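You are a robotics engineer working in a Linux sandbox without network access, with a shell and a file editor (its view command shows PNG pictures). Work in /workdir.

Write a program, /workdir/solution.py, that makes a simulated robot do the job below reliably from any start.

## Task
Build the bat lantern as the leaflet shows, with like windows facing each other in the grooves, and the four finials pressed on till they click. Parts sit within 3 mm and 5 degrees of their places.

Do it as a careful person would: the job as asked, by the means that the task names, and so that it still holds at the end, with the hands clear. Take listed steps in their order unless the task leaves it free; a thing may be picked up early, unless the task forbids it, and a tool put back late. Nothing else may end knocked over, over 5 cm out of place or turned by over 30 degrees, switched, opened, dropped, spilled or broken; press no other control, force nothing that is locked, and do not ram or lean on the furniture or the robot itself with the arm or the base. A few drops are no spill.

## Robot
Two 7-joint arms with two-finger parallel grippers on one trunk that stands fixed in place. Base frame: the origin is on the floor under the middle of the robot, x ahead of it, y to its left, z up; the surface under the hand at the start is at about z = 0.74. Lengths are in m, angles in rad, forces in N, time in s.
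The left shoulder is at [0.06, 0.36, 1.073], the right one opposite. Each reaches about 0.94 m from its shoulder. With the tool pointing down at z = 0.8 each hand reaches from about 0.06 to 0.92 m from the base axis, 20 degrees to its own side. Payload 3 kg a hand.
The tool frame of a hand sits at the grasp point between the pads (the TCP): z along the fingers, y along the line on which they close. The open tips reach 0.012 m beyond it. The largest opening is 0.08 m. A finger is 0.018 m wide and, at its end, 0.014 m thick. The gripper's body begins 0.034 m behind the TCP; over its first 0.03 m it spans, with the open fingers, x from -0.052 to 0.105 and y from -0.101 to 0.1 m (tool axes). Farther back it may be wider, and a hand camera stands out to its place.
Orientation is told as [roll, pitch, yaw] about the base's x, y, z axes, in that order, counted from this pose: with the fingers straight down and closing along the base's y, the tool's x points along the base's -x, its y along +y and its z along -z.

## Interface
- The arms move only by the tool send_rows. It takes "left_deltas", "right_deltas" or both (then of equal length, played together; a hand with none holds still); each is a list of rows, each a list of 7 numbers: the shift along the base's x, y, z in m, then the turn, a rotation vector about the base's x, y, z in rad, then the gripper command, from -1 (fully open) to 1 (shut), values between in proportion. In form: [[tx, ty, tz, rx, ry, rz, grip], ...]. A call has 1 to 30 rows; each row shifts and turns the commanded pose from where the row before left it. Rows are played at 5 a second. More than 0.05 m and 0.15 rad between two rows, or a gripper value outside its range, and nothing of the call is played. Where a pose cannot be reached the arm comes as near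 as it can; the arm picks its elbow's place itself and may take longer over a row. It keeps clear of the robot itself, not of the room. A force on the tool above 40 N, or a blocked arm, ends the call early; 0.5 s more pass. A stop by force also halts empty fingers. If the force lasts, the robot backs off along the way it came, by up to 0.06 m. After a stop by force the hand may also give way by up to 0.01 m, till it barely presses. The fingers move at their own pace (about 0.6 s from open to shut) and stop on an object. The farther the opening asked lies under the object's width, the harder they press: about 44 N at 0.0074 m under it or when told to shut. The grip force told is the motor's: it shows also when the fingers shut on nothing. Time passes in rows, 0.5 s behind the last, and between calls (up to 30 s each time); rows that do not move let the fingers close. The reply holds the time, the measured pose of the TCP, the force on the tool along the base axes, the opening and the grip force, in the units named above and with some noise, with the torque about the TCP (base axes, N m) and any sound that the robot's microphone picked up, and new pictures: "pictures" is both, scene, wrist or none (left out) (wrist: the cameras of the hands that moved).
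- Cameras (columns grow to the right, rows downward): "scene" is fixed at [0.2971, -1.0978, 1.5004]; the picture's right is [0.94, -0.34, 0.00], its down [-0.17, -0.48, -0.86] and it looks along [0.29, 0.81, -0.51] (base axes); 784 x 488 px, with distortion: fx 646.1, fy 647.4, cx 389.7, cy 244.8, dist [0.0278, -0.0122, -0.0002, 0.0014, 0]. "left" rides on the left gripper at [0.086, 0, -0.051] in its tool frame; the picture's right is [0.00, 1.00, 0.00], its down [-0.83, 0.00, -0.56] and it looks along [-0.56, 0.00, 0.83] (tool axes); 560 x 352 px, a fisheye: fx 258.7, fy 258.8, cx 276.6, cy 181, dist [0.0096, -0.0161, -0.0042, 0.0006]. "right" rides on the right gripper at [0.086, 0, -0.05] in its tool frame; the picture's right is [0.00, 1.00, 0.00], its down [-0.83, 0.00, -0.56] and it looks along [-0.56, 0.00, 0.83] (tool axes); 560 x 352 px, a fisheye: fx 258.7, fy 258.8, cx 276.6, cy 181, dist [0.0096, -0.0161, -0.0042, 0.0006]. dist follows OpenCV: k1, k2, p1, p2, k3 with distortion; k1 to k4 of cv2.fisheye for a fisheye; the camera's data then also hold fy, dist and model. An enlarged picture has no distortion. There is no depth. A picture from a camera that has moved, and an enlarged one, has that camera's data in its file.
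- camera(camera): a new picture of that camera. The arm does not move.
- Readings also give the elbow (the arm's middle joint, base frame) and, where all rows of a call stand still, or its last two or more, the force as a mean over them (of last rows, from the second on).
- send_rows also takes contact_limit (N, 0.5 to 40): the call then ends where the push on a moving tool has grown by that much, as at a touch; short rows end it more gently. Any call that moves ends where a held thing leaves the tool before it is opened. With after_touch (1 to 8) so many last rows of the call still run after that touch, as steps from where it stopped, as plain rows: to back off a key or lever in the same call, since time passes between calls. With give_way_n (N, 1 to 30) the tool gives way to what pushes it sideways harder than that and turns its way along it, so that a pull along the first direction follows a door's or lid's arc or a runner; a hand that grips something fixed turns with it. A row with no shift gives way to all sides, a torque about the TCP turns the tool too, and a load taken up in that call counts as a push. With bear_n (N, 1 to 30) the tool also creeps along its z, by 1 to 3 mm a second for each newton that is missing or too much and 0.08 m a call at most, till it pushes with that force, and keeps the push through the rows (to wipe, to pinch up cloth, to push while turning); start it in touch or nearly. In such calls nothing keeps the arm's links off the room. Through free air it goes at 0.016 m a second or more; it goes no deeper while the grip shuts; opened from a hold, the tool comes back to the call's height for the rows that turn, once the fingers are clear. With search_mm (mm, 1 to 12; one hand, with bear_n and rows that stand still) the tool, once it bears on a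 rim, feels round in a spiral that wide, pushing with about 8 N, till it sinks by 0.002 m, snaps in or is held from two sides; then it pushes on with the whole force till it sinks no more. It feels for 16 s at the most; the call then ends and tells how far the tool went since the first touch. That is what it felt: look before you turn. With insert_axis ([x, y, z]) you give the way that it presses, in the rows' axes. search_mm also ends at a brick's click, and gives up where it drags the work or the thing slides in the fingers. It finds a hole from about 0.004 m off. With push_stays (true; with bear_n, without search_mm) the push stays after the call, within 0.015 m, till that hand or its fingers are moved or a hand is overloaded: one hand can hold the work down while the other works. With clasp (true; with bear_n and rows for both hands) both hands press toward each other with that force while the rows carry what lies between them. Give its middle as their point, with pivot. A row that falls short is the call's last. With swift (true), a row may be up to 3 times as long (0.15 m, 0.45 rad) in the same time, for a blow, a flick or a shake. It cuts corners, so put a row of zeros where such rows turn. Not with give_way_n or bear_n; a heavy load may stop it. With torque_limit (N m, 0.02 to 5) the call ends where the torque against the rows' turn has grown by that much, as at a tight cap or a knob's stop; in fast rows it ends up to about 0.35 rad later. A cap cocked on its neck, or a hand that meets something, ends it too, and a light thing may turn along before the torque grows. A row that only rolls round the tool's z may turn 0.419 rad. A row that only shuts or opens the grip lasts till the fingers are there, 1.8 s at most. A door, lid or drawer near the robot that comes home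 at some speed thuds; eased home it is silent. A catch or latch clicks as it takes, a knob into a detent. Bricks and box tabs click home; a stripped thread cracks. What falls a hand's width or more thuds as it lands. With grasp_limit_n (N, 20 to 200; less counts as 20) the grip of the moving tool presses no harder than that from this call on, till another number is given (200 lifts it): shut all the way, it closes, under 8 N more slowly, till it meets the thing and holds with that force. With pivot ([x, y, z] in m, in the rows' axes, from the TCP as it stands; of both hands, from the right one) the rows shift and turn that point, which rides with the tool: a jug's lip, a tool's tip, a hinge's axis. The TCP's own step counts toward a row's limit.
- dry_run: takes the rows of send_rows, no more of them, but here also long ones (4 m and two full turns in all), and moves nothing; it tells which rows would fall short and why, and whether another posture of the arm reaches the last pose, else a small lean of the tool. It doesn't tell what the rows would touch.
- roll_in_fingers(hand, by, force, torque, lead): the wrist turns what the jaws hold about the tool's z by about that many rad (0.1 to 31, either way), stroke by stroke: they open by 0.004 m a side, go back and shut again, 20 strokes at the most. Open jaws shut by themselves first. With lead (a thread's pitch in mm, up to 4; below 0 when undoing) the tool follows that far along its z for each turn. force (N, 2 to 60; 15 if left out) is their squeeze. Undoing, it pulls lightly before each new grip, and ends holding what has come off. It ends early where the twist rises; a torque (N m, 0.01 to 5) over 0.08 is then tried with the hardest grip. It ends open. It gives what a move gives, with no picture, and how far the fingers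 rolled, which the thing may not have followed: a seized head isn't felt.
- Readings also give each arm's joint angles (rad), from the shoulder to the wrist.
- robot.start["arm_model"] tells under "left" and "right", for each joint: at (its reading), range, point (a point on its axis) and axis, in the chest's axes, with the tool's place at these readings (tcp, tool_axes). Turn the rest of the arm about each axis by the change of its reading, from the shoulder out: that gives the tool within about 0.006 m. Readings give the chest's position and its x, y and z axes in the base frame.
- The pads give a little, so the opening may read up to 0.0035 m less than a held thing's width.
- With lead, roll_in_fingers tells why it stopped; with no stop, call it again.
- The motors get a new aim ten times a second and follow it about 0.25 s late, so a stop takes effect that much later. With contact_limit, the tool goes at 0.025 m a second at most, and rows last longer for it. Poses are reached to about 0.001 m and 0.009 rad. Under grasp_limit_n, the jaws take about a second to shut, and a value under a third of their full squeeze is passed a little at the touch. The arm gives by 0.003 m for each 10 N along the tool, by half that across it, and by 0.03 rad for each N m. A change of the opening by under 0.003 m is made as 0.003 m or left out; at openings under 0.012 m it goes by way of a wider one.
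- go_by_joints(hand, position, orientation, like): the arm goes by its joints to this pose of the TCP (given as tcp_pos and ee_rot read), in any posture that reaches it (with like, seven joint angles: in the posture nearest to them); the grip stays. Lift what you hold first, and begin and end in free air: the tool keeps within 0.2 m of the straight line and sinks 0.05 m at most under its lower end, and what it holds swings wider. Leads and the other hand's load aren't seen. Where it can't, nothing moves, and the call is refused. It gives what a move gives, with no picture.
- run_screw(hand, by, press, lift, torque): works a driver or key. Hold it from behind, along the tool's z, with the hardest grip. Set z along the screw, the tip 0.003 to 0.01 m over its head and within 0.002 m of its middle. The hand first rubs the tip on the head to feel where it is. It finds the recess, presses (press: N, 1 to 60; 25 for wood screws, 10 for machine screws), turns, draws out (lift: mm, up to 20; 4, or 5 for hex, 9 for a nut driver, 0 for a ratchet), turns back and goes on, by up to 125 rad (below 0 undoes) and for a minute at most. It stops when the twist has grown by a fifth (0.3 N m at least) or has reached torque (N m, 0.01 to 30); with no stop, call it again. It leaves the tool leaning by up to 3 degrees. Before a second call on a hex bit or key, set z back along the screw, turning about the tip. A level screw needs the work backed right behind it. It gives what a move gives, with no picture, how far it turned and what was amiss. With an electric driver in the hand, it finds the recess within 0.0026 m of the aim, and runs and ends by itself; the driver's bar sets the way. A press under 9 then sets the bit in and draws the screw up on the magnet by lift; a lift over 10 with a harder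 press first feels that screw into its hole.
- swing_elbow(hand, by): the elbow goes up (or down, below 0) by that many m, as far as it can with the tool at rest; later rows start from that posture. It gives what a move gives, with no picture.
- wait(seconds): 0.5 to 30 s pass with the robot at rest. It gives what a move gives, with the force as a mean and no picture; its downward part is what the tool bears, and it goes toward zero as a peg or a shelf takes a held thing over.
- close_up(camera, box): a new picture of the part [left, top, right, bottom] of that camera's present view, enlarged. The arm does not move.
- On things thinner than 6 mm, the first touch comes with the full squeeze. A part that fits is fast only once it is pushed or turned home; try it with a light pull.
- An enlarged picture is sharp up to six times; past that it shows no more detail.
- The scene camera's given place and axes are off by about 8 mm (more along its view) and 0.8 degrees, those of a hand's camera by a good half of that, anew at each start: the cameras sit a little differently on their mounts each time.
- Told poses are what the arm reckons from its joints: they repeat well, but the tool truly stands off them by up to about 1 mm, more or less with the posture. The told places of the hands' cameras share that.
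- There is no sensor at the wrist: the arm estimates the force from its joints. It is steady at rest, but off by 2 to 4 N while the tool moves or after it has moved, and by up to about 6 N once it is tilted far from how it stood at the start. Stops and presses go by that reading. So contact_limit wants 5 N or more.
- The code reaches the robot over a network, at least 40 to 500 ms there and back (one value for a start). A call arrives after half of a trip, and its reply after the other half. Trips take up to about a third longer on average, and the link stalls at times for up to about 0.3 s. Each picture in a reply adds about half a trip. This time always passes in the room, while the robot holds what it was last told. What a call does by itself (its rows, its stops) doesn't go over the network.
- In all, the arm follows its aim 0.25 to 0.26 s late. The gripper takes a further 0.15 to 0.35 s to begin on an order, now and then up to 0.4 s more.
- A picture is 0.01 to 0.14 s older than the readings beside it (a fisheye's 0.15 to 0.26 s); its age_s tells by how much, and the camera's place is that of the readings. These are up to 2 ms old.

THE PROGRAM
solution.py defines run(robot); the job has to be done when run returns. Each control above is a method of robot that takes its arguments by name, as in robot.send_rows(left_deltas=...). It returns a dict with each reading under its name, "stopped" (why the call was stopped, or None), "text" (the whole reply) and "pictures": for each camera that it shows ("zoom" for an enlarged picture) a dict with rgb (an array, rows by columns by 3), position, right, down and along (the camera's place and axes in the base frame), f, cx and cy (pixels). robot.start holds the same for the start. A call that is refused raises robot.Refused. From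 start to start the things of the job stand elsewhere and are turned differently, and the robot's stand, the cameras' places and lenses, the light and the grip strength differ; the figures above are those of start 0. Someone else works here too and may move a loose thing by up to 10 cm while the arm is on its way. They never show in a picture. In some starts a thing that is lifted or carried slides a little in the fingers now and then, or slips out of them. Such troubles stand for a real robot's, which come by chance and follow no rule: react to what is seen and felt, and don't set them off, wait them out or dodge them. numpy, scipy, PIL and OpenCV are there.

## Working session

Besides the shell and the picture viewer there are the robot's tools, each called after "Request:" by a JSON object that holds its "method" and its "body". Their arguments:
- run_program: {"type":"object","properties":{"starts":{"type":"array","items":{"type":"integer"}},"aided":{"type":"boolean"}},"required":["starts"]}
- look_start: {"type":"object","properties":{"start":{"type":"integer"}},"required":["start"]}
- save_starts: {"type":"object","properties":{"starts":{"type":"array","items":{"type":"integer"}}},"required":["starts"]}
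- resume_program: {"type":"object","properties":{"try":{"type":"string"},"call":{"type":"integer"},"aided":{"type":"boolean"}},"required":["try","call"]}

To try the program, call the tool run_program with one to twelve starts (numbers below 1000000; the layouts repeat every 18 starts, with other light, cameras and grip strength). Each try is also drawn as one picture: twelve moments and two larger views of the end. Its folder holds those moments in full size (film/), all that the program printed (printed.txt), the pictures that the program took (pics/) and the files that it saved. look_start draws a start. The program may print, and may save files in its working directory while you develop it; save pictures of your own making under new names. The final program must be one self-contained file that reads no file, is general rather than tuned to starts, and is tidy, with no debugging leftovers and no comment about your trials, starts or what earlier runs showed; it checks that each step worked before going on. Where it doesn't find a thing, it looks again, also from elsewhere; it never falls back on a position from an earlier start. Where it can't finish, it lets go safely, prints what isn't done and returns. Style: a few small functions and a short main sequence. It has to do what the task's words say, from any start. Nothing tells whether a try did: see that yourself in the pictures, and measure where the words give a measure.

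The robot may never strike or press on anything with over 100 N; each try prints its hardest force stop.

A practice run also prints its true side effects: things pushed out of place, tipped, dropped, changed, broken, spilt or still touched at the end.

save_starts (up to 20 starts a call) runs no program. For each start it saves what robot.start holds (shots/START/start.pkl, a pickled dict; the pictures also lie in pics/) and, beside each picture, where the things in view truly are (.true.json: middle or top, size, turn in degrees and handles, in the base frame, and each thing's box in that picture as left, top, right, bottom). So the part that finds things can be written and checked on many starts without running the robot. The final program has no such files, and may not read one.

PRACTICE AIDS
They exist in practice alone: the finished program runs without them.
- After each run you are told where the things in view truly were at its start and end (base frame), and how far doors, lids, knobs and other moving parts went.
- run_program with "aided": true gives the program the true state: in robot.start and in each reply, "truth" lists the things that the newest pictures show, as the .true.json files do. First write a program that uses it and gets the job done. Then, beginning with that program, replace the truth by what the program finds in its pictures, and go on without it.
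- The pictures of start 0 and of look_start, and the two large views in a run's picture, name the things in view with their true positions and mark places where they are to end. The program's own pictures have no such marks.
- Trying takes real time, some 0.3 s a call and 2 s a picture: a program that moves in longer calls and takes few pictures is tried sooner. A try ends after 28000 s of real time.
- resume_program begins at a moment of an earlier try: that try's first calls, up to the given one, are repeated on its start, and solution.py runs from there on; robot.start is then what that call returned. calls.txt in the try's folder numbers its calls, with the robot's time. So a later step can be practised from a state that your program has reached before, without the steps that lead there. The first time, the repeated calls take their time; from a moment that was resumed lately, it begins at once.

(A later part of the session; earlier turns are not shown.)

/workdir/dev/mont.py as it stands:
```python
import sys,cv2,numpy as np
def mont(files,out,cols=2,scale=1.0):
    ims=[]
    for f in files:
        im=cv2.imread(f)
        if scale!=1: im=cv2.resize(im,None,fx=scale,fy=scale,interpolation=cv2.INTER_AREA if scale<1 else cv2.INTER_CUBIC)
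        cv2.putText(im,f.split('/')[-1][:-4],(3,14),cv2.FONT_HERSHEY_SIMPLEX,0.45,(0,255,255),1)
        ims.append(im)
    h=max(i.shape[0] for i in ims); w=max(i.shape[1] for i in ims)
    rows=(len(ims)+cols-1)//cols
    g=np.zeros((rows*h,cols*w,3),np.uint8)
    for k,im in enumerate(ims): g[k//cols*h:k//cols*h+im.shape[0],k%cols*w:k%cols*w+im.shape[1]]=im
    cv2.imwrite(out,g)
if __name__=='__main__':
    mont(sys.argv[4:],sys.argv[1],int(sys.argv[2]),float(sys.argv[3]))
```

```bash
cd /workdir; awk '/advance.*star window #9/{p=1} p' runs/013_start1/log.txt | grep -v "contact_limit': 10}.*[0-9] $" | cut -c1-215 | head -100
```

```text
 528.7 advance =========== star window #9 try 1
 528.7   -> plan star window w3 right 89/0>0/0 seat cost 2.2 goal [660.0, -121.0, 762.0]
 539.9    nof#94 STAR sh 0.94 (0.94/195) moved [-0.69, 1.34, 0.19] [-0.4, -0.05, -0.16] at [768.6, -340.3, 745.4] rpy[-0.0, 0.4, 89.8] TRUTH d[-1.4, 0.0, -0.6] yaw -90.0 tilt 0
 545.5   -> settle [0.07, -0.29, 0.12]
 547.5       play r {'contact_limit': 8} err [0.07, 0.31, 0.12] [-0.11, -0.08, 0.3] z 828.0 F [0.9, -0.6, 1.7] w 0.0127 
 551.8   -> pick w 0.0025
 557.3    nof#95 BASE sh 0.77 (0.77/278) moved [1.73, 0.08, 0.1] [0.0, 0.01, 0.06] at [661.9, -80.2, 745.3] rpy[0.0, 0.0, -0.3] TRUTH d[0.9, -0.2, -0.7] yaw -90.0 tilt 0
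 557.3    fit#96 BASE sh 0.98 (0.98/440) moved [-0.57, -0.12, 1.48] [-0.0, -0.0, 0.08] at [661.3, -80.3, 746.8] rpy[0.0, 0.0, -0.2] TRUTH d[0.3, -0.3, 0.8] yaw -90.0 tilt 0
 557.3    nof#97 STAR sh 0.80 (0.74/240 0.83/659) moved [1.52, -0.03, 0.45] [-0.02, -0.63, -0.12] at [662.9, -119.5, 877.9] rpy[0.2, -0.9, -0.2] TRUTH d[1.2, 0.3, -0.1] yaw 180.0 tilt 1
 557.3    nof#98 POST sh 0.87 (0.89/323 0.86/351) moved [-0.04, 0.43, 0.55] [-0.3, -0.14, 1.65] at [702.0, -121.1, 752.6] rpy[-0.2, -0.2, -0.9] TRUTH d[0.9, 0.1, -0.4] yaw -90.0 tilt 0
 557.3    nof#99 POST sh 0.86 (0.81/477 0.91/570) moved [-0.63, 0.71, 0.54] [-0.17, -0.04, 1.63] at [621.4, -119.9, 752.5] rpy[-0.0, -0.0, 0.3] TRUTH d[0.3, 0.1, -0.5] yaw -89.0 tilt 0
 557.3   -> aim goal [661.5, -120.2, 762.0] rpy[0.0, 0.0, -0.7] hold [-1.3, -0.0, 82.3] rpy[180.0, 0.6, -179.9]
 564.8   -> settle [0.4, -0.09, 0.17]
 570.8       play r {'contact_limit': 7} err [-0.33, -0.1, -0.53] [0.27, -0.34, 0.08] z 922.8 F [1.1, -0.2, 0.6] w 0.0025 
 578.5       play r {'contact_limit': 8} err [0.17, 0.1, 2.97] [-0.19, -0.22, 0.03] z 844.3 F [0.3, -0.1, 5.5] w 0.0025 
 578.5   -> slide_in True off [0.49, -0.18, -0.03] [-0.19, -0.22, 0.03]
 582.4       play r {} err [-0.8, -1.0, -2.9] [0.0, 0.0, 0.0] z 891.4 F [0.8, -0.9, -0.1] w 0.0127 
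 582.4    nof#100 BASE sh 0.96 (0.96/283) moved [-1.57, -0.04, 0.29] [0.02, -0.03, -0.01] at [660.3, -80.2, 745.5] rpy[0.0, -0.0, -0.3] TRUTH d[-0.7, -0.3, -0.5] yaw -90.0 tilt 0
 582.4    fit#101 BASE sh 0.98 (0.98/440) moved [1.15, -0.11, 1.27] [-0.0, -0.0, 0.15] at [661.5, -80.4, 746.7] rpy[0.0, -0.0, -0.2] TRUTH d[0.4, -0.4, 0.7] yaw -90.0 tilt 0
 582.4    nof#102 STAR sh 0.67 (0.94/50 0.59/192) moved [-1.1, -0.07, -0.98] [0.03, -0.16, 0.27] at [660.4, -120.3, 761.1] rpy[0.0, -0.2, -0.4] TRUTH d[-0.7, -0.3, -0.9] yaw 180.0 tilt 0
 582.4 advance =========== top frame #10 try 1
 582.4   -> plan top frame w23 right 89/0>89/0 seat cost 1.8 goal [660.0, -80.0, 856.0]
 593.7    nof#103 FRAME sh 0.99 (0.99/718) moved [-0.8, 1.26, 0.24] [-0.07, 0.05, -0.08] at [598.6, -230.2, 757.4] rpy[-0.1, 0.1, -0.2] TRUTH d[-1.4, -0.2, -0.6] yaw -90.0 tilt 0
 599.4   -> settle [-0.12, 0.64, 0.14]
 601.4       play r {'contact_limit': 8} err [-0.42, 0.24, -0.16] [-0.21, 0.11, 0.16] z 767.4 F [0.9, -0.4, 0.3] w 0.0325 
 605.7   -> pick w 0.0220
 608.8    nof#104 BASE sh 0.89 (0.88/283) moved [1.8, 1.13, -0.13] [0.07, 0.01, -0.55] at [662.1, -79.1, 745.0] rpy[0.1, 0.0, -0.9] TRUTH d[1.1, 0.9, -1.0] yaw -90.0 tilt 0
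 608.8    fit#105 BASE sh 0.98 (0.98/439) moved [-0.69, -1.49, 1.43] [-0.0, 0.0, 0.63] at [661.4, -80.6, 746.5] rpy[0.1, 0.0, -0.2] TRUTH d[0.4, -0.6, 0.5] yaw -90.0 tilt 0
 608.8    nof#106 FRAME sh 0.73 (0.90/659 0.53/649) moved [0.65, -0.35, -0.14] [0.2, 0.11, -0.29] at [660.3, -79.1, 895.6] rpy[0.3, -0.2, 89.4] TRUTH d[-0.7, -0.1, -1.4] yaw -90.0 tilt 1
 608.8    nof#107 POST sh 0.63 (0.68/554 0.35/144) moved [-0.75, -0.04, -0.19] [0.06, -0.05, 0.69] at [701.1, -120.5, 752.1] rpy[-0.1, -0.2, -0.7] TRUTH d[-0.1, 0.6, -0.9] yaw -90.0 tilt 0
 608.8    nof#108 POST sh 0.78 (0.53/232 0.87/568) moved [-0.11, 0.33, 0.0] [-0.27, -0.14, -0.76] at [702.3, -39.3, 752.2] rpy[-0.2, -0.2, -2.4] TRUTH d[1.1, 0.9, -0.8] yaw 179.0 tilt 0
 608.8    nof#109 POST sh 0.81 (0.73/434 0.87/572) moved [-0.74, 1.11, 0.88] [-0.32, -0.22, -1.08] at [620.5, -117.3, 753.1] rpy[-0.3, -0.3, -1.3] TRUTH d[0.2, 2.9, 0.1] yaw -90.0 tilt 0
 608.8    nof#110 POST sh 0.95 (- 0.95/725) moved [0.01, 0.1, -0.16] [0.05, 0.06, 0.67] at [622.5, -38.3, 752.1] rpy[0.1, 0.1, -2.2] TRUTH d[1.7, 1.6, -0.9] yaw -92.0 tilt 0
 608.8   -> aim goal [661.3, -78.6, 855.9] rpy[0.0, 0.0, 88.6] hold [0.5, -41.2, 10.2] rpy[-179.9, 0.2, -179.7]
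 619.2   -> settle [-0.17, -0.7, 0.2]
 621.5       play r {'contact_limit': 7} err [1.0, 0.1, 19.8] [0.17, -0.12, 0.0] z 881.8 F [1.2, 0.3, 0.4] w 0.022 stopped in row 7 (right hand): the force on the tool changed by as much as was asked; the comma
 639.0       TEXT ['the right tool went since the first touch: [0.0015, -0.0005, 0.0]']
 639.0       play r {'bear_n': 10, 'search_mm': 3, 'insert_axis': [0, 0, -1]} err  z 881.6 F [0.4, -0.9, 8.2] w 0.022 
 641.0       play r {'contact_limit': 7} err [0.3, -0.1, 19.76] [-0.0, -0.11, 1.03] z 881.6 F [0.9, 0.4, 0.3] w 0.022 stopped in row 6 (right hand): the force on the tool changed by as much as was asked; the comma
 658.4       TEXT ['the right tool went since the first touch: [0.0022, -0.0001, 0.0]']
 658.4       play r {'bear_n': 10, 'search_mm': 3, 'insert_axis': [0, 0, -1]} err  z 881.4 F [-0.3, -0.2, 8.8] w 0.022 
 660.4       play r {'contact_limit': 7} err [-0.2, -0.1, 19.38] [-0.18, -0.22, 1.03] z 881.3 F [0.2, -0.3, 1.8] w 0.022 stopped in row 5 (right hand): the force on the tool changed by as much as was asked; the comm
 677.8       TEXT ['the right tool went since the first touch: [0.0024, 0.0003, -0.0001]']
 677.8       play r {'bear_n': 10, 'search_mm': 3, 'insert_axis': [0, 0, -1]} err  z 881.4 F [0.0, 0.6, 7.7] w 0.022 
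 677.8   -> push_in False off [7.67, -0.96, 15.64] [-0.1, -0.29, -0.77]
 679.9       play r {} err [-1.1, -0.9, -4.06] [0.0, 0.17, 0.46] z 902.2 F [1.2, -0.1, 0.7] w 0.022 
 681.3    nof#111 BASE sh 0.98 (0.99/301) moved [-2.35, -0.08, 0.0] [0.06, -0.0, 0.57] at [659.7, -79.2, 745.2] rpy[0.1, -0.0, -0.3] TRUTH d[-1.3, 0.8, -0.8] yaw -90.0 tilt 0
 681.3    fit#112 BASE sh 0.98 (0.98/439) moved [1.75, -1.1, 1.51] [-0.0, -0.0, 0.09] at [661.5, -80.3, 746.7] rpy[0.1, -0.0, -0.2] TRUTH d[0.5, -0.3, 0.7] yaw -90.0 tilt 0
 681.3    nof#113 FRAME sh 0.95 (0.93/660 0.96/650) moved [-0.26, 0.11, 0.41] [-0.0, -0.13, 0.12] at [660.3, -77.6, 895.7] rpy[0.3, 0.0, 89.0] TRUTH d[-0.7, 0.4, -1.3] yaw -91.0 tilt 0
 681.3    nof#114 POST sh 0.62 (0.64/579 0.45/89) moved [0.28, -0.44, -0.15] [-0.03, 0.56, 0.33] at [699.4, -120.6, 752.1] rpy[-0.2, 0.3, 0.2] TRUTH d[-1.2, -0.5, -0.9] yaw -90.0 tilt 0
 681.3    nof#115 POST sh 0.81 (0.62/211 0.89/515) moved [0.45, -0.29, -0.38] [0.71, 0.64, 2.01] at [700.0, -39.3, 752.0] rpy[0.5, 0.4, 0.2] TRUTH d[-0.6, 0.2, -1.1] yaw 180.0 tilt 0
 681.3    nof#116 POST sh 0.87 (0.82/470 0.91/571) moved [0.99, -0.97, -0.99] [0.6, 0.38, 0.23] at [619.5, -118.8, 752.3] rpy[0.3, 0.1, -0.5] TRUTH d[-1.4, 0.9, -0.7] yaw -90.0 tilt 0
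 681.3    nof#117 POST sh 0.94 (- 0.94/725) moved [0.12, -0.0, -0.13] [0.1, 0.08, 0.98] at [619.9, -38.7, 752.1] rpy[0.2, 0.2, -0.7] TRUTH d[-0.9, 1.0, -0.9] yaw -91.0 tilt 0
 681.3   -> aim goal [660.2, -79.8, 855.6] rpy[0.0, 0.0, 89.4] hold [0.4, -40.9, 9.7] rpy[180.0, 0.2, -179.8]
 688.2   -> settle [0.12, 0.34, 0.33]
 693.7       play r {'contact_limit': 7} err [0.6, 0.3, 4.63] [-0.06, -0.29, 0.0] z 866.1 F [1.0, -0.5, 0.0] w 0.022 stopped in row 23 (right hand): the force on the tool changed by as much as was asked; the comm
 695.8       play r {'contact_limit': 10} err [0.1, -0.2, 4.83] [0.0, 0.0, 0.0] z 866.1 F [0.4, -0.7, 0.4] w 0.022 stopped in row 6 (right hand): the force on the tool changed by as much as was asked; the comma
 695.8   -> push_in True off [0.87, 0.43, 0.83] [0.02, -0.14, 0.01]
 699.3    nof#118 BASE sh 0.97 (0.97/249) moved [-0.02, -0.8, 0.08] [-0.01, -0.01, -0.12] at [659.7, -80.0, 745.2] rpy[-0.0, -0.0, -0.4] TRUTH d[-1.3, 0.0, -0.8] yaw -90.0 tilt 0
 699.3    fit#119 BASE sh 0.98 (0.98/440) moved [1.87, -0.16, 1.57] [-0.0, -0.0, 0.16] at [661.6, -80.2, 746.8] rpy[-0.0, -0.0, -0.3] TRUTH d[0.6, -0.2, 0.8] yaw -90.0 tilt 0
 699.3    nof#120 FRAME sh 0.96 (0.97/665 0.95/775) moved [-0.44, 0.56, 0.69] [-0.02, -0.11, -0.02] at [659.8, -79.2, 856.3] rpy[-0.0, -0.1, -0.6] TRUTH d[-1.2, -0.2, -0.7] yaw -90.0 tilt 0
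 699.3 advance =========== finial #12 try 1
 699.3   -> plan finial w23 right 5/17>149/15 aside cost 27.2 goal [459.0, 79.0, 747.0]
 707.3    nof#121 FINIAL sh 0.86 (0.87/162) moved [-1.6, 0.51, 0.2] [-1.29, 1.18, -0.98] at [512.9, -88.2, 746.9] rpy[-22.9, 86.1, -169.1] TRUTH d[-1.3, -0.3, 0.6] yaw 125.0 tilt 90
 711.4   -> settle [0.27, 0.21, 0.09]
 713.5       play r {'contact_limit': 8} err [0.27, -0.09, 0.29] [-0.02, 0.28, 0.05] z 755.4 F [-0.2, -0.1, 2.6] w 0.0319 
 717.8   -> pick w 0.0139
 725.8    fit#122 BASE sh 0.84 (0.84/196) moved [1.7, -0.02, 1.66] [-0.0, 0.0, 0.12] at [661.4, -80.0, 746.9] rpy[-0.0, -0.0, -0.3] TRUTH d[0.4, -0.0, 0.9] yaw -90.0 tilt 0
 725.8    nof#123 FINIAL sh 0.40 (0.41/101 0.36/148) moved [-3.68, 3.22, -1.76] [-2.85, -5.74, -1.29] at [453.4, 81.1, 774.7] rpy[26.8, -83.8, 151.7] TRUTH d[-1.7, 1.8, -1.2] yaw -115.0 tilt 97
 731.0       play r {'contact_limit': 7} err [0.46, 0.4, -0.03] [-0.14, 0.09, 0.2] z 755.6 F [0.6, -0.4, 0.4] w 0.0139 
 734.5    nof#124 FINIAL sh 0.79 (0.81/170) moved [-1.76, 2.02, -0.43] [-0.88, -2.23, -26.2] at [457.0, 80.8, 746.2] rpy[8.4, -87.6, 145.4] TRUTH d[-1.1, -1.1, -0.3] yaw -116.0 tilt 90
 734.5 advance =========== finial #13 try 1
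 734.5   -> plan finial w15 left -51/6>0/0 aside cost 22.2 goal [549.0, 79.0, 753.0]
 741.7       play r {} err [2.02, -0.13, -0.32] [0.07, -0.06, 0.02] z 1093.7 F [1.2, 0.5, 1.1] w 0.0239 
 747.3    nof#125 FINIAL sh 0.66 (0.67/249) moved [1.94, 1.68, 0.75] [0.02, -0.74, -3.86] at [701.1, 250.4, 754.4] rpy[131.0, 83.5, 75.4] TRUTH d[0.4, 0.3, 0.5] yaw 34.0 tilt 90
 751.6   -> settle [0.4, 0.25, 0.61]
 753.6       play l {'contact_limit': 8} err [0.4, 0.15, 0.31] [0.11, 0.38, -0.13] z 762.4 F [0.5, -1.1, 1.9] w 0.0248 
 758.0   -> pick w 0.0139
 761.5    fit#126 BASE sh 0.96 (0.96/438) moved [0.42, 0.56, 0.1] [0.0, -0.0, 0.04] at [660.2, -79.4, 745.3] rpy[-0.0, -0.0, -0.4] TRUTH d[-0.8, 0.6, -0.7] yaw -90.0 tilt 0
 761.5    nof#127 FINIAL sh 0.66 (0.69/193 0.58/160) moved [-0.33, 0.52, 4.16] [0.47, -1.7, -0.39] at [549.0, 78.9, 786.6] rpy[21.3, 88.1, 20.7] TRUTH d[1.0, -0.2, -0.0] yaw -108.0 tilt 85
 766.6       play l {'contact_limit': 7} err [0.08, -0.04, 1.05] [0.35, -0.21, 0.13] z 759.4 F [-0.2, -0.2, 1.9] w 0.0139 
 769.9    nof#128 FINIAL sh 0.69 (0.68/249) moved [0.19, 0.0, 1.01] [0.73, 0.19, 0.08] at [549.0, 78.6, 753.7] rpy[104.3, 89.2, 104.4] TRUTH d[0.0, -0.3, 0.6] yaw -90.0 tilt 90
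 769.9 advance =========== finial #14 try 1
 769.9   -> plan finial w15 left -144/41>-90/-29 aside cost 13.2 goal [560.0, 241.0, 747.0]
 780.3    nof#129 FINIAL sh 0.89 (0.89/151) moved [1.53, -1.31, 1.95] [2.61, -4.27, -0.04] at [658.3, 225.5, 754.6] rpy[-170.2, 88.4, 46.4] TRUTH d[0.5, -0.1, 1.3] yaw -53.0 tilt 90
 785.9   -> settle [0.05, -0.29, -0.28]
 787.7       play l {'contact_limit': 8} err [-0.15, 0.21, 0.32] [0.2, 0.19, -0.06] z 763.2 F [0.8, 0.2, 1.5] w 0.0239 
 792.1   -> pick w 0.0136
 797.8    fit#130 BASE sh 0.96 (0.96/438) moved [0.54, 0.52, 0.08] [0.0, -0.0, 0.05] at [660.3, -79.5, 745.3] rpy[-0.0, -0.0, -0.4] TRUTH d[-0.7, 0.5, -0.7] yaw -90.0 tilt 0
 797.8    nof#131 FINIAL sh 0.68 (0.69/100 0.67/143) moved [-0.13, -0.56, -0.3] [-0.05, 0.24, -0.14] at [559.8, 240.7, 777.3] rpy[-0.0, 14.9, -90.0] TRUTH d[-0.2, -0.1, 1.0] yaw 75.0 tilt 13
 802.9       play l {'contact_limit': 7} err [0.36, -0.07, 0.36] [-0.13, 0.24, -0.15] z 763.1 F [-2.1, 1.0, 2.7] w 0.0136 
 806.4    nof#132 FINIAL sh 0.71 (0.70/167) moved [0.89, -0.69, 1.32] [-0.35, -0.99, -1.68] at [560.9, 240.8, 746.5] rpy[1.0, -0.2, -91.7] TRUTH d[0.7, -0.2, 0.5] yaw 76.0 tilt 0
 806.4 advance =========== finial #11 try 2
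 806.4   -> plan finial w15 left 179/-30>0/44 aside cost 13.2 goal [473.0, 159.0, 741.0]
 814.0    nof#133 FINIAL sh 0.76 (0.77/164) moved [1.21, 0.62, 0.49] [2.21, -0.3, 0.11] at [457.8, 0.7, 747.3] rpy[-85.5, -87.7, -94.8] TRUTH d[-0.2, -0.4, 0.4] yaw 90.0 tilt 90
 818.2   -> settle [0.46, -0.28, 0.25]
 820.3       play l {'contact_limit': 8} err [-0.04, 0.32, -0.25] [-0.08, -0.0, -0.26] z 756.7 F [-1.3, -1.5, 3.9] w 0.0236 
 824.7   -> pick w 0.0139
 835.7    fit#134 BASE sh 0.97 (0.97/437) moved [0.51, 0.43, 0.13] [0.0, 0.0, 0.0] at [660.2, -79.6, 745.4] rpy[-0.0, -0.0, -0.4] TRUTH d[-0.8, 0.4, -0.6] yaw -90.0 tilt 0
 835.7    nof#135 FINIAL sh 0.80 (0.78/122 0.83/112) moved [1.12, -0.27, 0.67] [-0.23, -1.0, 0.06] at [473.7, 159.6, 771.8] rpy[-0.1, -15.9, -0.1] TRUTH d[-0.3, 0.7, 0.4] yaw -8.0 tilt 15
```

View /workdir/runs/013_start1/film.png

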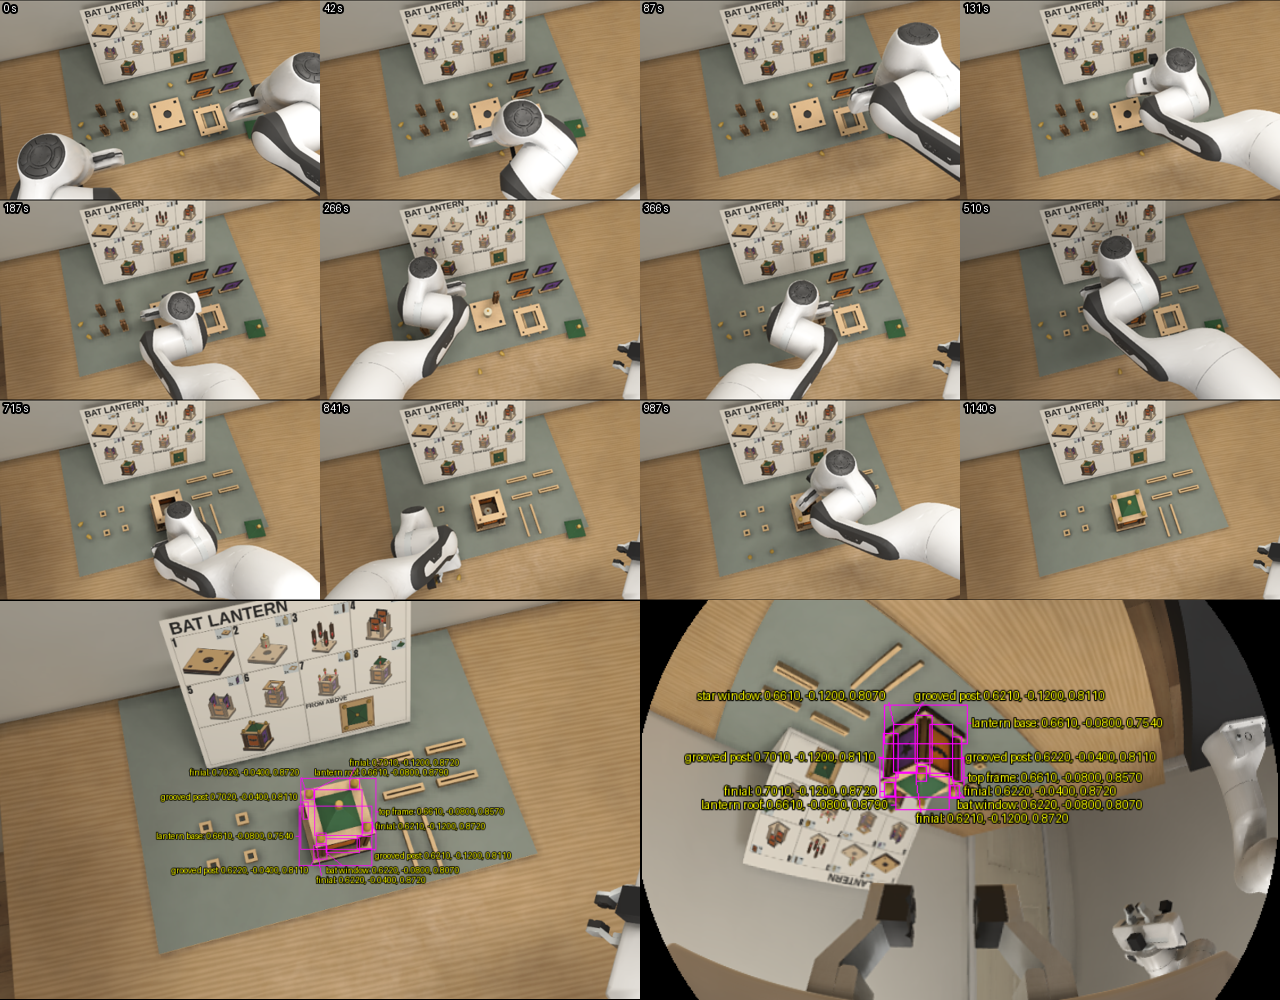

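```bash
cd /workdir; awk '$1>870' runs/013_start1/log.txt | grep -v "contact_limit': 10}.*[0-9] $\|BASE\|settle" | cut -c1-205 | tail -62 | head -62; cat runs/013_start1/printed.txt
```

```text
 935.7    nof#148 FINIAL sh 0.82 (0.92/110 0.00/12) moved [0.21, -0.03, 1.2] [1.02, 0.52, -0.05] at [620.4, -38.7, 895.0] rpy[0.7, 1.1, -30.4] TRUTH d[0.5, -0.9, -0.0] yaw 80.0 tilt 1
 935.7    nof#149 FRAME sh 0.86 (0.75/555 0.94/757) moved [0.52, -0.12, -0.23] [-0.03, 0.25, 0.11] at [662.1, -81.2, 855.9] rpy[-0.0, 0.1, -0.3] TRUTH d[1.1, -1.2, -1.1] yaw -90.0 tilt 0
 935.7   -> aim goal [622.3, -41.0, 858.9] rpy[0.0, 0.0, -30.3] hold [0.6, 0.1, 13.3] rpy[-179.4, -1.0, -180.0]
 945.0       play l {'contact_limit': 7} err [0.6, -0.4, 6.85] [0.0, 0.0, 0.0] z 875.1 F [-1.5, 0.6, 3.0] w 0.0136 stopped in row 13 (left hand): the force on the tool changed by as much as was asked; the 
 947.4       play l {'contact_limit': 30} err [0.7, -1.0, 6.25] [-0.17, -0.3, -0.06] z 874.5 F [-2.4, -1.1, 14.0] w 0.0136 
 947.4   -> push_in True off [1.44, -1.66, 2.25] [-0.43, -0.36, -0.16]
 951.9       play l {} err [-1.3, 1.5, -7.2] [0.1, 0.4, -0.06] z 918.2 F [-2.2, -0.7, 2.2] w 0.0236 
 951.9    nof#152 FINIAL sh 0.81 (0.88/180 0.73/166) moved [0.61, 0.99, 1.39] [1.43, 1.42, -1.92] at [622.9, -40.0, 860.3] rpy[1.4, 1.5, -2.2] TRUTH d[2.2, -0.3, -0.7] yaw 80.0 tilt 0
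 951.9 advance =========== finial #11 try 3
 951.9   -> plan finial w15 right 37/-1>29/0 seat cost 4.2 goal [702.0, -121.0, 859.0]
 963.1       play l {} err [-1.23, -0.88, -1.66] [-0.16, 0.06, 0.12] z 1092.8 F [-0.8, 0.5, 2.3] w 0.0236 
 968.2    nof#153 FINIAL sh 0.84 (0.86/164) moved [-0.74, -0.24, 0.52] [0.71, -1.6, -2.46] at [473.6, 158.2, 740.8] rpy[1.2, -2.4, 4.7] TRUTH d[-0.8, -0.0, 0.8] yaw -9.0 tilt 0
 974.5       play r {'contact_limit': 8} err [0.26, -0.09, -0.39] [0.11, -0.04, -0.04] z 754.4 F [0.2, 0.0, 1.0] w 0.0239 
 978.8   -> pick w 0.0143
 983.0    nof#156 FINIAL sh 0.92 (0.91/123 -) moved [0.72, 0.66, -1.86] [-3.4, 8.37, -0.28] at [702.8, -120.0, 891.3] rpy[1.1, 9.0, 29.7] TRUTH d[1.4, 1.6, -1.8] yaw -14.0 tilt 3
 983.0    nof#157 FRAME sh 0.93 (0.91/672 0.95/751) moved [-0.59, -0.85, 0.04] [-0.14, -0.2, -0.17] at [660.4, -79.1, 856.0] rpy[-0.1, -0.1, -0.4] TRUTH d[-0.6, 0.9, -1.0] yaw -90.0 tilt 0
 983.0   -> aim goal [700.1, -119.4, 859.0] rpy[0.0, 0.0, 29.6] hold [-0.9, 0.2, 15.6] rpy[-178.8, -9.0, -179.8]
 991.2       play r {'contact_limit': 7} err [1.4, 0.1, 5.43] [0.0, 0.0, 0.0] z 875.7 F [0.8, -1.1, 0.9] w 0.0143 stopped in row 17 (right hand): the force on the tool changed by as much as was asked; the 
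 993.5       play r {'contact_limit': 30} err [-0.7, -0.1, 4.63] [0.09, -0.28, -0.01] z 874.9 F [1.3, -0.5, 7.7] w 0.0143 
 993.5   -> push_in True off [0.77, -0.2, 0.64] [0.34, -0.05, -0.03]
 997.9       play r {} err [-0.3, -0.5, -6.0] [0.0, 0.0, 0.0] z 919.6 F [0.2, -0.1, -0.2] w 0.0242 
 997.9    nof#160 FINIAL sh 0.74 (0.68/176 0.81/166) moved [-0.35, -0.67, 2.05] [-0.76, 0.59, 0.15] at [699.8, -120.0, 861.1] rpy[-0.8, 0.6, -0.2] TRUTH d[-1.1, 0.1, 0.1] yaw -13.0 tilt 0
 997.9 advance =========== finial #12 try 3
 997.9   -> plan finial w15 left -30/0>-60/0 seat cost 4.3 goal [701.0, -40.0, 859.0]
1015.6    nof#161 FINIAL sh 0.86 (0.86/188) moved [0.1, -0.49, -0.28] [0.94, 0.27, 2.25] at [560.4, 161.4, 746.4] rpy[-0.6, 0.7, -87.9] TRUTH d[0.5, 0.2, 0.4] yaw 163.0 tilt 0
1021.8       play l {'contact_limit': 8} err [0.57, 0.0, 0.02] [0.14, 0.14, -0.21] z 760.4 F [-1.8, -0.7, 3.7] w 0.0236 
1026.1   -> pick w 0.0139
1029.9    nof#164 FINIAL sh 0.86 (0.85/114 0.52/27) moved [0.1, -0.22, 0.67] [-0.12, 0.04, -0.06] at [700.6, -40.7, 893.9] rpy[-0.1, -0.3, -60.9] TRUTH d[0.6, -0.7, -0.1] yaw 131.0 tilt 1
1029.9    nof#165 FRAME sh 0.93 (0.96/607 0.91/732) moved [0.2, 0.04, 0.4] [0.03, 0.08, 0.22] at [661.5, -80.4, 856.7] rpy[-0.2, 0.0, -0.3] TRUTH d[0.5, -0.4, -0.3] yaw -90.0 tilt 0
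1029.9   -> aim goal [701.7, -40.6, 859.7] rpy[0.0, 0.0, -60.3] hold [0.3, -0.0, 13.5] rpy[179.9, 0.1, -179.9]
1040.8       play l {'contact_limit': 7} err [0.6, 0.0, 5.99] [0.0, 0.0, 0.11] z 875.1 F [0.4, -0.1, 4.7] w 0.0139 stopped in row 15 (left hand): the force on the tool changed by as much as was asked; the 
1043.0       play l {'contact_limit': 30} err [0.3, -0.7, 5.49] [-0.14, -0.34, -0.0] z 874.6 F [-0.7, 0.9, 12.2] w 0.0139 
1043.0   -> push_in True off [0.74, -0.84, 1.48] [-0.17, -0.12, -0.17]
1046.9       play l {} err [-1.0, 1.2, -5.8] [0.0, 0.0, 0.0] z 918.9 F [0.3, -1.5, 0.1] w 0.0239 
1046.9    nof#168 FINIAL sh 0.74 (0.72/182 0.80/168) moved [0.26, 0.03, 1.78] [1.02, -0.23, 0.02] at [701.9, -40.5, 861.4] rpy[1.0, -0.2, -0.3] TRUTH d[-0.1, 0.3, 0.4] yaw 134.0 tilt 0
1046.9 advance =========== finial #13 try 3
1046.9   -> plan finial w15 right 29/0>29/0 seat cost 4.3 goal [621.0, -120.0, 860.0]
1064.0    nof#169 FINIAL sh 0.85 (0.84/188) moved [-1.72, -0.71, -0.19] [-0.8, 1.31, -1.52] at [558.3, 80.8, 746.5] rpy[-1.5, -1.2, -92.3] TRUTH d[-1.4, 0.0, 0.5] yaw 106.0 tilt 0
1069.9       play r {'contact_limit': 8} err [0.14, -0.37, 0.31] [-0.04, 0.2, -0.21] z 760.8 F [0.5, -1.4, 1.1] w 0.0242 
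1074.3   -> pick w 0.0139
1077.8    nof#172 FINIAL sh 0.81 (0.81/115 -) moved [0.91, 0.4, 0.45] [0.08, -1.22, 0.04] at [622.1, -119.4, 894.4] rpy[-0.8, -1.1, 30.0] TRUTH d[-0.2, 0.6, -0.6] yaw 108.0 tilt 2
1077.8    nof#173 FRAME sh 0.90 (0.80/556 0.95/688) moved [1.05, -1.15, -0.9] [0.04, -0.19, -0.0] at [661.7, -79.8, 855.5] rpy[-0.1, -0.2, -0.4] TRUTH d[-0.3, 0.2, -1.5] yaw -90.0 tilt 0
1077.8   -> aim goal [621.4, -119.5, 858.5] rpy[0.0, 0.0, 29.6] hold [-1.0, -0.1, 14.0] rpy[179.5, 1.1, 180.0]
1088.8       play r {'contact_limit': 7} err [0.5, 0.6, 6.86] [0.0, 0.0, 0.0] z 875.3 F [-0.1, -0.9, 1.8] w 0.0139 stopped in row 15 (right hand): the force on the tool changed by as much as was asked; the
1091.2       play r {'contact_limit': 30} err [0.6, -0.1, 5.86] [0.09, -0.28, 0.12] z 874.3 F [-0.8, -1.4, 13.0] w 0.0139 
1091.2   -> push_in True off [1.03, 0.18, 1.86] [-0.08, -0.26, 0.27]
1095.2       play r {} err [-1.4, -0.5, -5.2] [0.01, -0.13, -0.11] z 918.3 F [1.0, -0.9, 1.2] w 0.0236 
1095.2    nof#176 FINIAL sh 0.82 (0.86/182 0.78/164) moved [-0.28, 0.35, 2.0] [-0.93, 0.65, -1.43] at [621.1, -119.1, 860.5] rpy[-0.9, 0.6, -1.9] TRUTH d[0.2, 1.0, -0.5] yaw 103.0 tilt 0
1095.2 advance =========== roof #15 try 1
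1095.2   -> plan roof w13 right -5/0>0/0 seat cost 2.1 goal [662.0, -80.0, 853.0]
1101.1    nof#177 ROOF sh 0.76 (0.76/433) moved [0.43, 0.52, 0.78] [-0.44, -0.26, 0.13] at [525.2, -381.8, 746.3] rpy[-0.0, 0.0, 84.8] TRUTH d[-0.8, 0.2, 0.8] yaw -5.0 tilt 0
1107.4       play r {'contact_limit': 8} err [0.44, -0.13, -0.07] [0.1, -0.37, 0.03] z 796.2 F [0.7, -1.0, 1.2] w 0.0236 
1111.8   -> pick w 0.0118
1115.7    nof#180 ROOF sh 0.78 (0.80/350 0.76/394) moved [-0.0, -0.05, 0.19] [-0.15, 0.18, -0.07] at [661.2, -79.4, 883.3] rpy[-0.4, 0.4, -0.7] TRUTH d[-0.6, -0.2, -0.2] yaw -1.0 tilt 1
1115.7    nof#181 FRAME sh 0.93 (0.95/412 0.91/613) moved [-1.35, 1.23, 0.75] [-0.01, 0.1, -0.03] at [660.2, -80.3, 856.4] rpy[-0.1, -0.1, -0.4] TRUTH d[-0.8, -0.3, -0.6] yaw -90.0 tilt 0
1115.7   -> aim goal [660.2, -80.3, 853.4] rpy[0.0, 0.0, -0.4] hold [0.5, -0.0, 49.5] rpy[179.8, -0.2, -179.9]
1127.9       play r {'contact_limit': 7} err [0.1, 0.5, 5.0] [0.0, 0.0, 0.0] z 903.9 F [-0.8, -0.9, 0.6] w 0.0118 stopped in row 13 (right hand): the force on the tool changed by as much as was asked; the 
1129.9   -> push_in True off [0.21, -0.01, 0.9] [0.08, 0.29, 0.15]
1133.8       play r {} err [-0.8, -0.1, -5.0] [0.0, 0.0, 0.0] z 948.8 F [1.1, -0.8, -0.1] w 0.022 
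1133.8    nof#184 ROOF sh 0.83 (0.83/439 0.82/336) moved [0.72, -0.15, 0.5] [-0.17, -0.26, 0.12] at [661.0, -80.5, 853.9] rpy[-0.2, -0.3, -0.3] TRUTH d[-0.2, -0.4, 0.4] yaw 0.0 tilt 0
1140.0 PRINT The lantern is built.
1140.0 END real 779 s cpu 128
The lantern is built.
```

```bash
cd /workdir; grep -B12 -A3 "did not stay" runs/013_start0/log.txt | cut -c1-215; echo; awk '/advance.*bat window #6 try 1/{p=1} p' runs/013_start5/log.txt | head -8 | cut -c1-215; echo; awk '/slipped/{p=1} p' runs/013_start7/log.txt | cut -c1-215 | head -30;  grep -B8 "slipped" runs/013_start7/log.txt | cut -c1-215
```

```text
 475.2   -> aim goal [620.6, -31.0, 762.6] rpy[0.0, 0.0, 90.3] hold [-4.4, -0.3, 83.8] rpy[179.9, 1.1, -180.0]
 480.0       play r {'contact_limit': 10} err [1.45, 0.52, -0.64] [0.13, -0.21, -0.04] z 941.3 F [-0.9, -0.5, 0.9] w 0.0024 
 481.5       play r {'contact_limit': 10} err [0.15, 0.52, -0.24] [-0.11, 0.41, -0.1] z 941.7 F [-0.8, -0.6, 1.5] w 0.0024 
 483.1       play r {'contact_limit': 10} err [-0.25, -0.08, 0.86] [0.18, -0.27, -0.15] z 942.8 F [0.7, 0.8, 0.5] w 0.0024 
 483.1   -> settle [0.14, 0.19, 0.86]
 489.4       play r {'contact_limit': 7} err [-0.27, -0.42, -0.75] [-0.21, -0.21, 0.23] z 924.8 F [1.3, 0.2, 1.7] w 0.0024 
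 494.4       play r {'contact_limit': 10} err [-0.17, 0.18, -0.85] [0.02, 0.19, 0.28] z 850.7 F [0.5, 0.0, 0.4] w 0.0024 
 497.1       play r {'contact_limit': 8} err [0.03, 0.28, 2.15] [-0.09, 0.07, -0.23] z 845.7 F [0.2, 0.6, 5.1] w 0.0024 
 497.1   -> slide_in True off [-0.07, 0.14, -0.85] [-0.09, 0.07, -0.23]
 500.6    nof#82 BASE sh 0.97 (0.97/389) moved [0.11, -0.36, 0.55] [0.09, -0.0, 0.01] at [660.5, -31.2, 746.2] rpy[0.1, -0.0, 0.3] TRUTH d[-0.5, -1.2, 0.2] yaw -90.0 tilt 0
 500.6    fit#83 BASE sh 0.92 (0.92/485) moved [-1.08, 0.23, -1.81] [-0.0, 0.0, 0.2] at [659.4, -31.0, 744.4] rpy[0.1, -0.0, 0.5] TRUTH d[-1.6, -1.0, -1.6] yaw -90.0 tilt 0
 500.6    nof#84 BAT sh 0.50 (0.67/118 0.45/501) moved [-3.16, 2.55, 1.97] [-0.22, -1.43, 4.92] at [617.4, -28.5, 764.6] rpy[-1.4, 0.3, 95.3] TRUTH d[-3.7, 2.6, 2.6] yaw -90.0 tilt 0
 500.6 PRINT the bat window did not stay where it was put
 506.4 advance =========== bat window #7 try 2
 506.4 search ['bat window']
 514.2    fit#85 BASE sh 0.88 (0.88/522) moved [-1.14, 0.48, -1.76] [-0.0, 0.0, 0.16] at [659.3, -30.7, 744.4] rpy[0.1, -0.0, 0.5] TRUTH d[-1.7, -0.7, -1.6] yaw -90.0 tilt 0

 323.2 advance =========== bat window #6 try 1
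 323.2   -> plan bat window w3 right 90/0>90/0 seat cost 2.9 goal [738.0, 18.0, 763.0]
 337.1    nof#63 BAT sh 0.46 (0.47/194) moved [0.71, 1.69, -0.17] [-2.14, -1.15, -1.63] at [736.1, -130.3, 745.5] rpy[-1.1, 2.1, 88.4] TRUTH d[-1.7, 2.4, -0.5] yaw -90.0 tilt 0
 337.1 search ['bat window']
 343.1    fit#64 BASE sh 0.98 (0.98/534) moved [-0.14, -1.02, -0.55] [0.0, 0.0, -0.01] at [698.0, 15.9, 745.7] rpy[-0.0, -0.1, 0.5] TRUTH d[-1.0, -1.1, -0.3] yaw -89.0 tilt 0
 343.1    rest#65 BAT sh 0.79 (0.82/542 0.79/447) moved [0.0, 0.0, 0.0] [0.0, 0.0, 0.0] at [736.4, -131.0, 745.7] rpy[-0.1, -0.1, 90.4] TRUTH d[-0.7, -0.1, -0.3] yaw -90.0 tilt 0
 357.4    fit#66 BASE sh 0.97 (0.97/536) moved [-0.47, -0.46, -0.02] [0.0, 0.0, 0.02] at [697.7, 16.5, 746.2] rpy[-0.0, -0.1, 0.5] TRUTH d[-1.3, -0.5, 0.2] yaw -89.0 tilt 0
 357.4    rest#67 BAT sh 0.80 (0.84/460 0.76/447) moved [0.0, 0.0, 0.0] [0.0, 0.0, 0.0] at [736.8, -131.1, 745.8] rpy[-0.4, -0.1, 90.0] TRUTH d[-0.5, -0.2, -0.2] yaw -90.0 tilt 0

 179.5 PRINT the post slipped out of the fingers
 182.8 advance =========== post #3 try 1
 182.8   -> plan post w18 left 2/0>3/0 seat cost 2.3 goal [691.0, 34.0, 752.0]
 187.4    nof#34 POST sh 0.93 (0.93/470) moved [-0.74, 0.97, 1.94] [0.02, 0.15, 0.33] at [710.7, 157.6, 746.8] rpy[0.0, 0.2, 2.8] TRUTH d[-0.2, -0.4, 0.8] yaw -87.0 tilt 0
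 191.3       play l {'contact_limit': 10} err [-0.73, 0.45, -0.18] [0.16, 0.02, 0.02] z 847.1 F [-0.2, -0.6, 0.5] w 0.028 
 192.6       play l {'contact_limit': 10} err [0.57, -0.15, 0.72] [-0.29, -0.17, 0.08] z 848.0 F [-0.9, 0.2, 0.3] w 0.028 
 192.6   -> settle [0.57, -0.15, 0.72]
 194.5       play l {'contact_limit': 8} err [0.27, 0.05, 0.32] [-0.01, -0.05, -0.32] z 839.6 F [0.7, 1.8, 1.6] w 0.028 
 198.5   -> pick w 0.0178
 200.7    nof#35 BASE sh 0.97 (0.97/550) moved [-0.44, -0.11, 0.44] [-0.02, -0.02, 0.41] at [652.5, -8.0, 745.3] rpy[-0.0, -0.0, 3.5] TRUTH d[-0.5, -1.0, -0.7] yaw -87.0 tilt 0
 200.7    fit#36 BASE sh 0.97 (0.97/734) moved [1.11, 1.44, 0.77] [0.01, 0.01, -0.48] at [653.6, -6.5, 746.1] rpy[-0.0, -0.0, 3.0] TRUTH d[0.6, 0.5, 0.1] yaw -87.0 tilt 0
 200.7    nof#37 POST sh 0.91 (0.94/470 0.88/603) moved [-0.48, -0.51, -0.41] [-0.25, 0.62, -0.01] at [689.8, 33.4, 785.5] rpy[-0.3, 0.6, 3.2] TRUTH d[-0.6, -1.2, 0.5] yaw -87.0 tilt 0
 200.7   -> aim goal [689.9, 34.4, 751.8] rpy[0.0, 0.0, 3.5] hold [0.7, -0.5, 93.2] rpy[179.8, -0.6, -180.0]
 204.0       play l {'contact_limit': 10} err [-0.18, 0.28, 0.04] [0.2, -0.16, -0.21] z 857.1 F [0.4, 1.9, 0.0] w 0.0178 
 205.4       play l {'contact_limit': 10} err [0.42, -0.12, 0.64] [0.0, 0.23, 0.24] z 857.7 F [0.1, -0.2, 1.3] w 0.0178 
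 205.4   -> settle [0.04, -0.12, 0.64]
 209.3       play l {'contact_limit': 7} err [0.0, 0.1, 5.24] [0.0, 0.0, 0.0] z 846.3 F [0.5, 1.2, 2.5] w 0.0178 stopped in row 16 (left hand): the force on the tool changed by as much as was asked; the comma
 211.4       play l {'contact_limit': 10} err [0.5, -0.1, 5.14] [-0.11, -0.12, -0.0] z 846.2 F [-0.2, 2.2, 10.0] w 0.0178 
 211.4   -> push_in True off [0.74, -0.29, 1.14] [-0.11, 0.11, 0.24]
 215.1       play l {} err [-0.6, 0.2, -5.7] [0.0, 0.0, 0.0] z 890.4 F [0.9, 2.0, 1.5] w 0.0279 
 215.1    nof#38 BASE sh 0.98 (0.98/515) moved [0.32, 0.18, 0.95] [-0.06, -0.03, -0.0] at [652.8, -7.8, 745.8] rpy[-0.1, -0.0, 3.5] TRUTH d[-0.2, -0.8, -0.2] yaw -87.0 tilt 0
 215.1    fit#39 BASE sh 0.97 (0.97/737) moved [0.73, 1.05, 0.41] [0.01, 0.01, -0.57] at [653.5, -6.8, 746.3] rpy[-0.1, -0.0, 3.0] TRUTH d[0.5, 0.3, 0.3] yaw -87.0 tilt 0
 215.1    nof#40 POST sh 0.92 (0.96/470 0.88/613) moved [0.02, 0.23, 1.16] [-0.02, 0.28, 0.65] at [690.0, 34.6, 753.0] rpy[0.0, 0.3, 4.2] TRUTH d[-0.8, -0.3, -0.0] yaw -86.0 tilt 0
 215.1 advance =========== post #4 try 1
 215.1   -> plan post w18 left 2/0>3/0 seat cost 2.0 goal [615.0, -50.0, 752.0]
 221.7    nof#41 POST sh 0.89 (0.89/471) moved [-0.94, 0.78, 1.9] [0.05, 0.15, 0.31] at [632.5, 224.0, 746.7] rpy[0.0, 0.2, 2.8] TRUTH d[-0.4, -0.0, 0.7] yaw -87.0 tilt 0
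 225.6       play l {'contact_limit': 10} err [0.47, 0.54, 0.96] [-0.21, -0.11, 0.11] z 848.2 F [0.1, 1.5, 1.7] w 0.0279 
 225.6   -> settle [0.47, 0.54, 0.96]
 227.5       play l {'contact_limit': 8} err [0.37, 0.84, -0.34] [-0.21, -0.11, 0.11] z 838.9 F [-0.9, 0.8, 1.3] w 0.0279 
 231.7   -> pick w 0.0172
 156.3    nof#32 CANDLE sh 0.93 (0.90/163 0.95/127) moved [-0.33, 3.39, 0.4] [-0.19, 0.1, -1.39] at [653.5, -7.6, 755.5] rpy[-0.2, 0.1, 0.9] TRUTH d[-0.5, -0.5, 0.0] yaw -30.0 tilt 0
 156.3 advance =========== post #2 try 1
 156.3   -> plan post w18 left 2/0>3/0 seat cost 2.3 goal [695.0, -46.0, 752.0]
 168.1    nof#33 POST sh 0.89 (0.89/470) moved [-0.73, 1.1, 2.03] [0.01, 0.17, 0.3] at [635.8, 154.4, 746.9] rpy[0.0, 0.2, 2.8] TRUTH d[-0.1, 0.4, 0.9] yaw -87.0 tilt 0
 172.0       play l {'contact_limit': 10} err [0.25, 0.5, 0.21] [-0.01, 0.05, -0.12] z 847.6 F [0.9, 0.8, 2.6] w 0.028 
 172.0   -> settle [0.25, 0.5, 0.21]
 173.9       play l {'contact_limit': 8} err [-0.45, 0.0, -0.09] [-0.01, -0.01, 0.4] z 839.3 F [-1.3, 0.3, 0.6] w 0.028 
 177.9   -> pick w 0.0178
 179.5 PRINT the post slipped out of the fingers
```

```bash
cd /workdir; awk '/advance.*post #2 try 2/{p=1} p' runs/013_start7/log.txt | grep -v "BASE\|play\|settle" | cut -c1-215 | head -30; python3 dev/mont.py pics/m.png 2 0.75 runs/013_start0/f084.jpg runs/013_start5/f063.jpg runs/013_start5/f065.jpg runs/013_start1/f148.jpg
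```

```text
 298.1 advance =========== post #2 try 2
 298.1 search ['post']
 304.7    rest#59 POST sh 0.72 (0.68/663 0.27/698) moved [0.0, 0.0, 0.0] [0.0, 0.0, 0.0] at [530.3, 145.1, 754.9] rpy[128.4, 89.2, 132.0] TRUTH d[22.2, 0.7, -0.6] yaw -87.0 tilt 90
 323.6    rest#61 POST sh 0.82 (0.78/681 0.86/760) moved [0.0, 0.0, 0.0] [0.0, 0.0, 0.0] at [622.7, 150.2, 753.9] rpy[12.3, 89.7, -164.7] TRUTH d[-1.2, -0.9, -0.8] yaw -87.0 tilt 90
 323.6   -> plan post w18 left -177/0>0/0 aside cost 22.2 goal [404.0, 21.0, 748.0]
 340.3    nof#62 POST sh 0.94 (0.94/418) moved [0.7, 0.46, -0.95] [0.42, 1.17, 0.33] at [623.4, 150.6, 752.9] rpy[-15.6, 88.5, 167.8] TRUTH d[-0.5, -0.7, -0.6] yaw -87.0 tilt 90
 350.0   -> pick w 0.0176
 358.1    nof#64 POST sh 0.88 (0.83/396 0.91/546) moved [-0.75, 0.07, 3.3] [0.66, 1.73, -0.08] at [402.5, 19.3, 781.7] rpy[158.7, 88.0, 158.7] TRUTH d[-0.6, -0.7, 0.8] yaw 90.0 tilt 92
 366.1    nof#65 POST sh 0.87 (0.88/416) moved [0.41, 0.21, 0.12] [-0.02, -0.86, 0.1] at [404.6, 20.7, 748.0] rpy[-1.6, 89.1, -1.5] TRUTH d[-0.5, -0.2, -0.1] yaw 90.0 tilt 90
 366.1 advance =========== post #2 try 3
 366.1   -> plan post w18 right 0/0>0/0 aside cost 21.8 goal [409.0, -99.0, 748.0]
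 378.5    nof#66 POST sh 0.91 (0.90/418) moved [0.15, -0.33, 0.29] [-0.07, 0.65, -0.53] at [404.7, 20.4, 748.3] rpy[-24.9, 89.8, -25.4] TRUTH d[-0.3, -1.0, -0.5] yaw 90.0 tilt 90
 388.3   -> pick w 0.0174
 390.4    nof#68 POST sh 0.92 (0.91/378 0.93/547) moved [-0.3, 0.39, 0.52] [-0.21, 0.36, -0.34] at [408.7, -99.5, 778.7] rpy[-143.4, 89.4, -143.8] TRUTH d[-1.3, -0.8, -0.7] yaw 90.0 tilt 90
 398.2    nof#69 POST sh 0.90 (0.90/418) moved [0.66, -0.28, 0.1] [0.0, -0.38, 0.2] at [410.1, -99.6, 748.0] rpy[0.1, 89.6, 0.3] TRUTH d[-0.9, -0.4, -0.6] yaw 91.0 tilt 90
 398.2 advance =========== post #2 try 4
 398.2   -> plan post w18 right 0/0>0/0 aside cost 21.8 goal [411.0, -139.0, 748.0]
 403.4    nof#70 POST sh 0.92 (0.91/418) moved [-0.07, 0.08, 0.24] [0.02, 0.06, -0.02] at [410.0, -99.6, 748.2] rpy[3.7, 89.7, 3.9] TRUTH d[-1.0, -0.4, -0.4] yaw 91.0 tilt 90
 413.2   -> pick w 0.0175
 415.4    nof#72 POST sh 0.87 (0.92/385 0.83/548) moved [-0.13, -0.6, 1.03] [0.1, 0.65, 0.28] at [411.7, -140.8, 778.5] rpy[148.3, 89.3, 148.6] TRUTH d[-0.3, -0.5, -0.0] yaw 91.0 tilt 90
 423.7    nof#73 POST sh 0.90 (0.90/418) moved [-0.13, 0.85, 0.27] [0.06, -0.39, -0.28] at [411.0, -138.5, 748.2] rpy[9.3, 89.6, 9.0] TRUTH d[-1.0, -0.8, -0.4] yaw 90.0 tilt 90
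 423.7 advance =========== post #2 try 5
 423.7   -> plan post w18 left 0/0>0/0 aside cost 22.0 goal [401.0, 100.0, 748.0]
 435.8    nof#74 POST sh 0.89 (0.88/418) moved [0.16, -0.3, -0.2] [-0.06, -0.69, 0.54] at [411.2, -138.8, 748.0] rpy[0.5, 88.9, 0.7] TRUTH d[-0.8, -0.5, 0.1] yaw 90.0 tilt 90
 447.0   -> pick w 0.0176
 449.7    nof#76 POST sh 0.83 (0.72/410 0.91/539) moved [-0.34, 0.14, 2.65] [0.19, 1.55, -0.06] at [400.0, 101.2, 781.1] rpy[167.5, 88.1, 167.3] TRUTH d[-1.0, -0.1, 0.3] yaw 90.0 tilt 91
 458.4    nof#77 POST sh 0.89 (0.88/417) moved [-0.28, -0.95, -0.02] [0.03, -0.94, 0.52] at [400.4, 99.5, 747.9] rpy[1.4, 89.1, 1.9] TRUTH d[-0.7, 0.0, -0.2] yaw 90.0 tilt 90
 463.3 PRINT Not done: post, bat window, bat window, star window, star window, top frame, finial, finial, finial, finial, roof
 463.3 END real 290 s cpu 52
```

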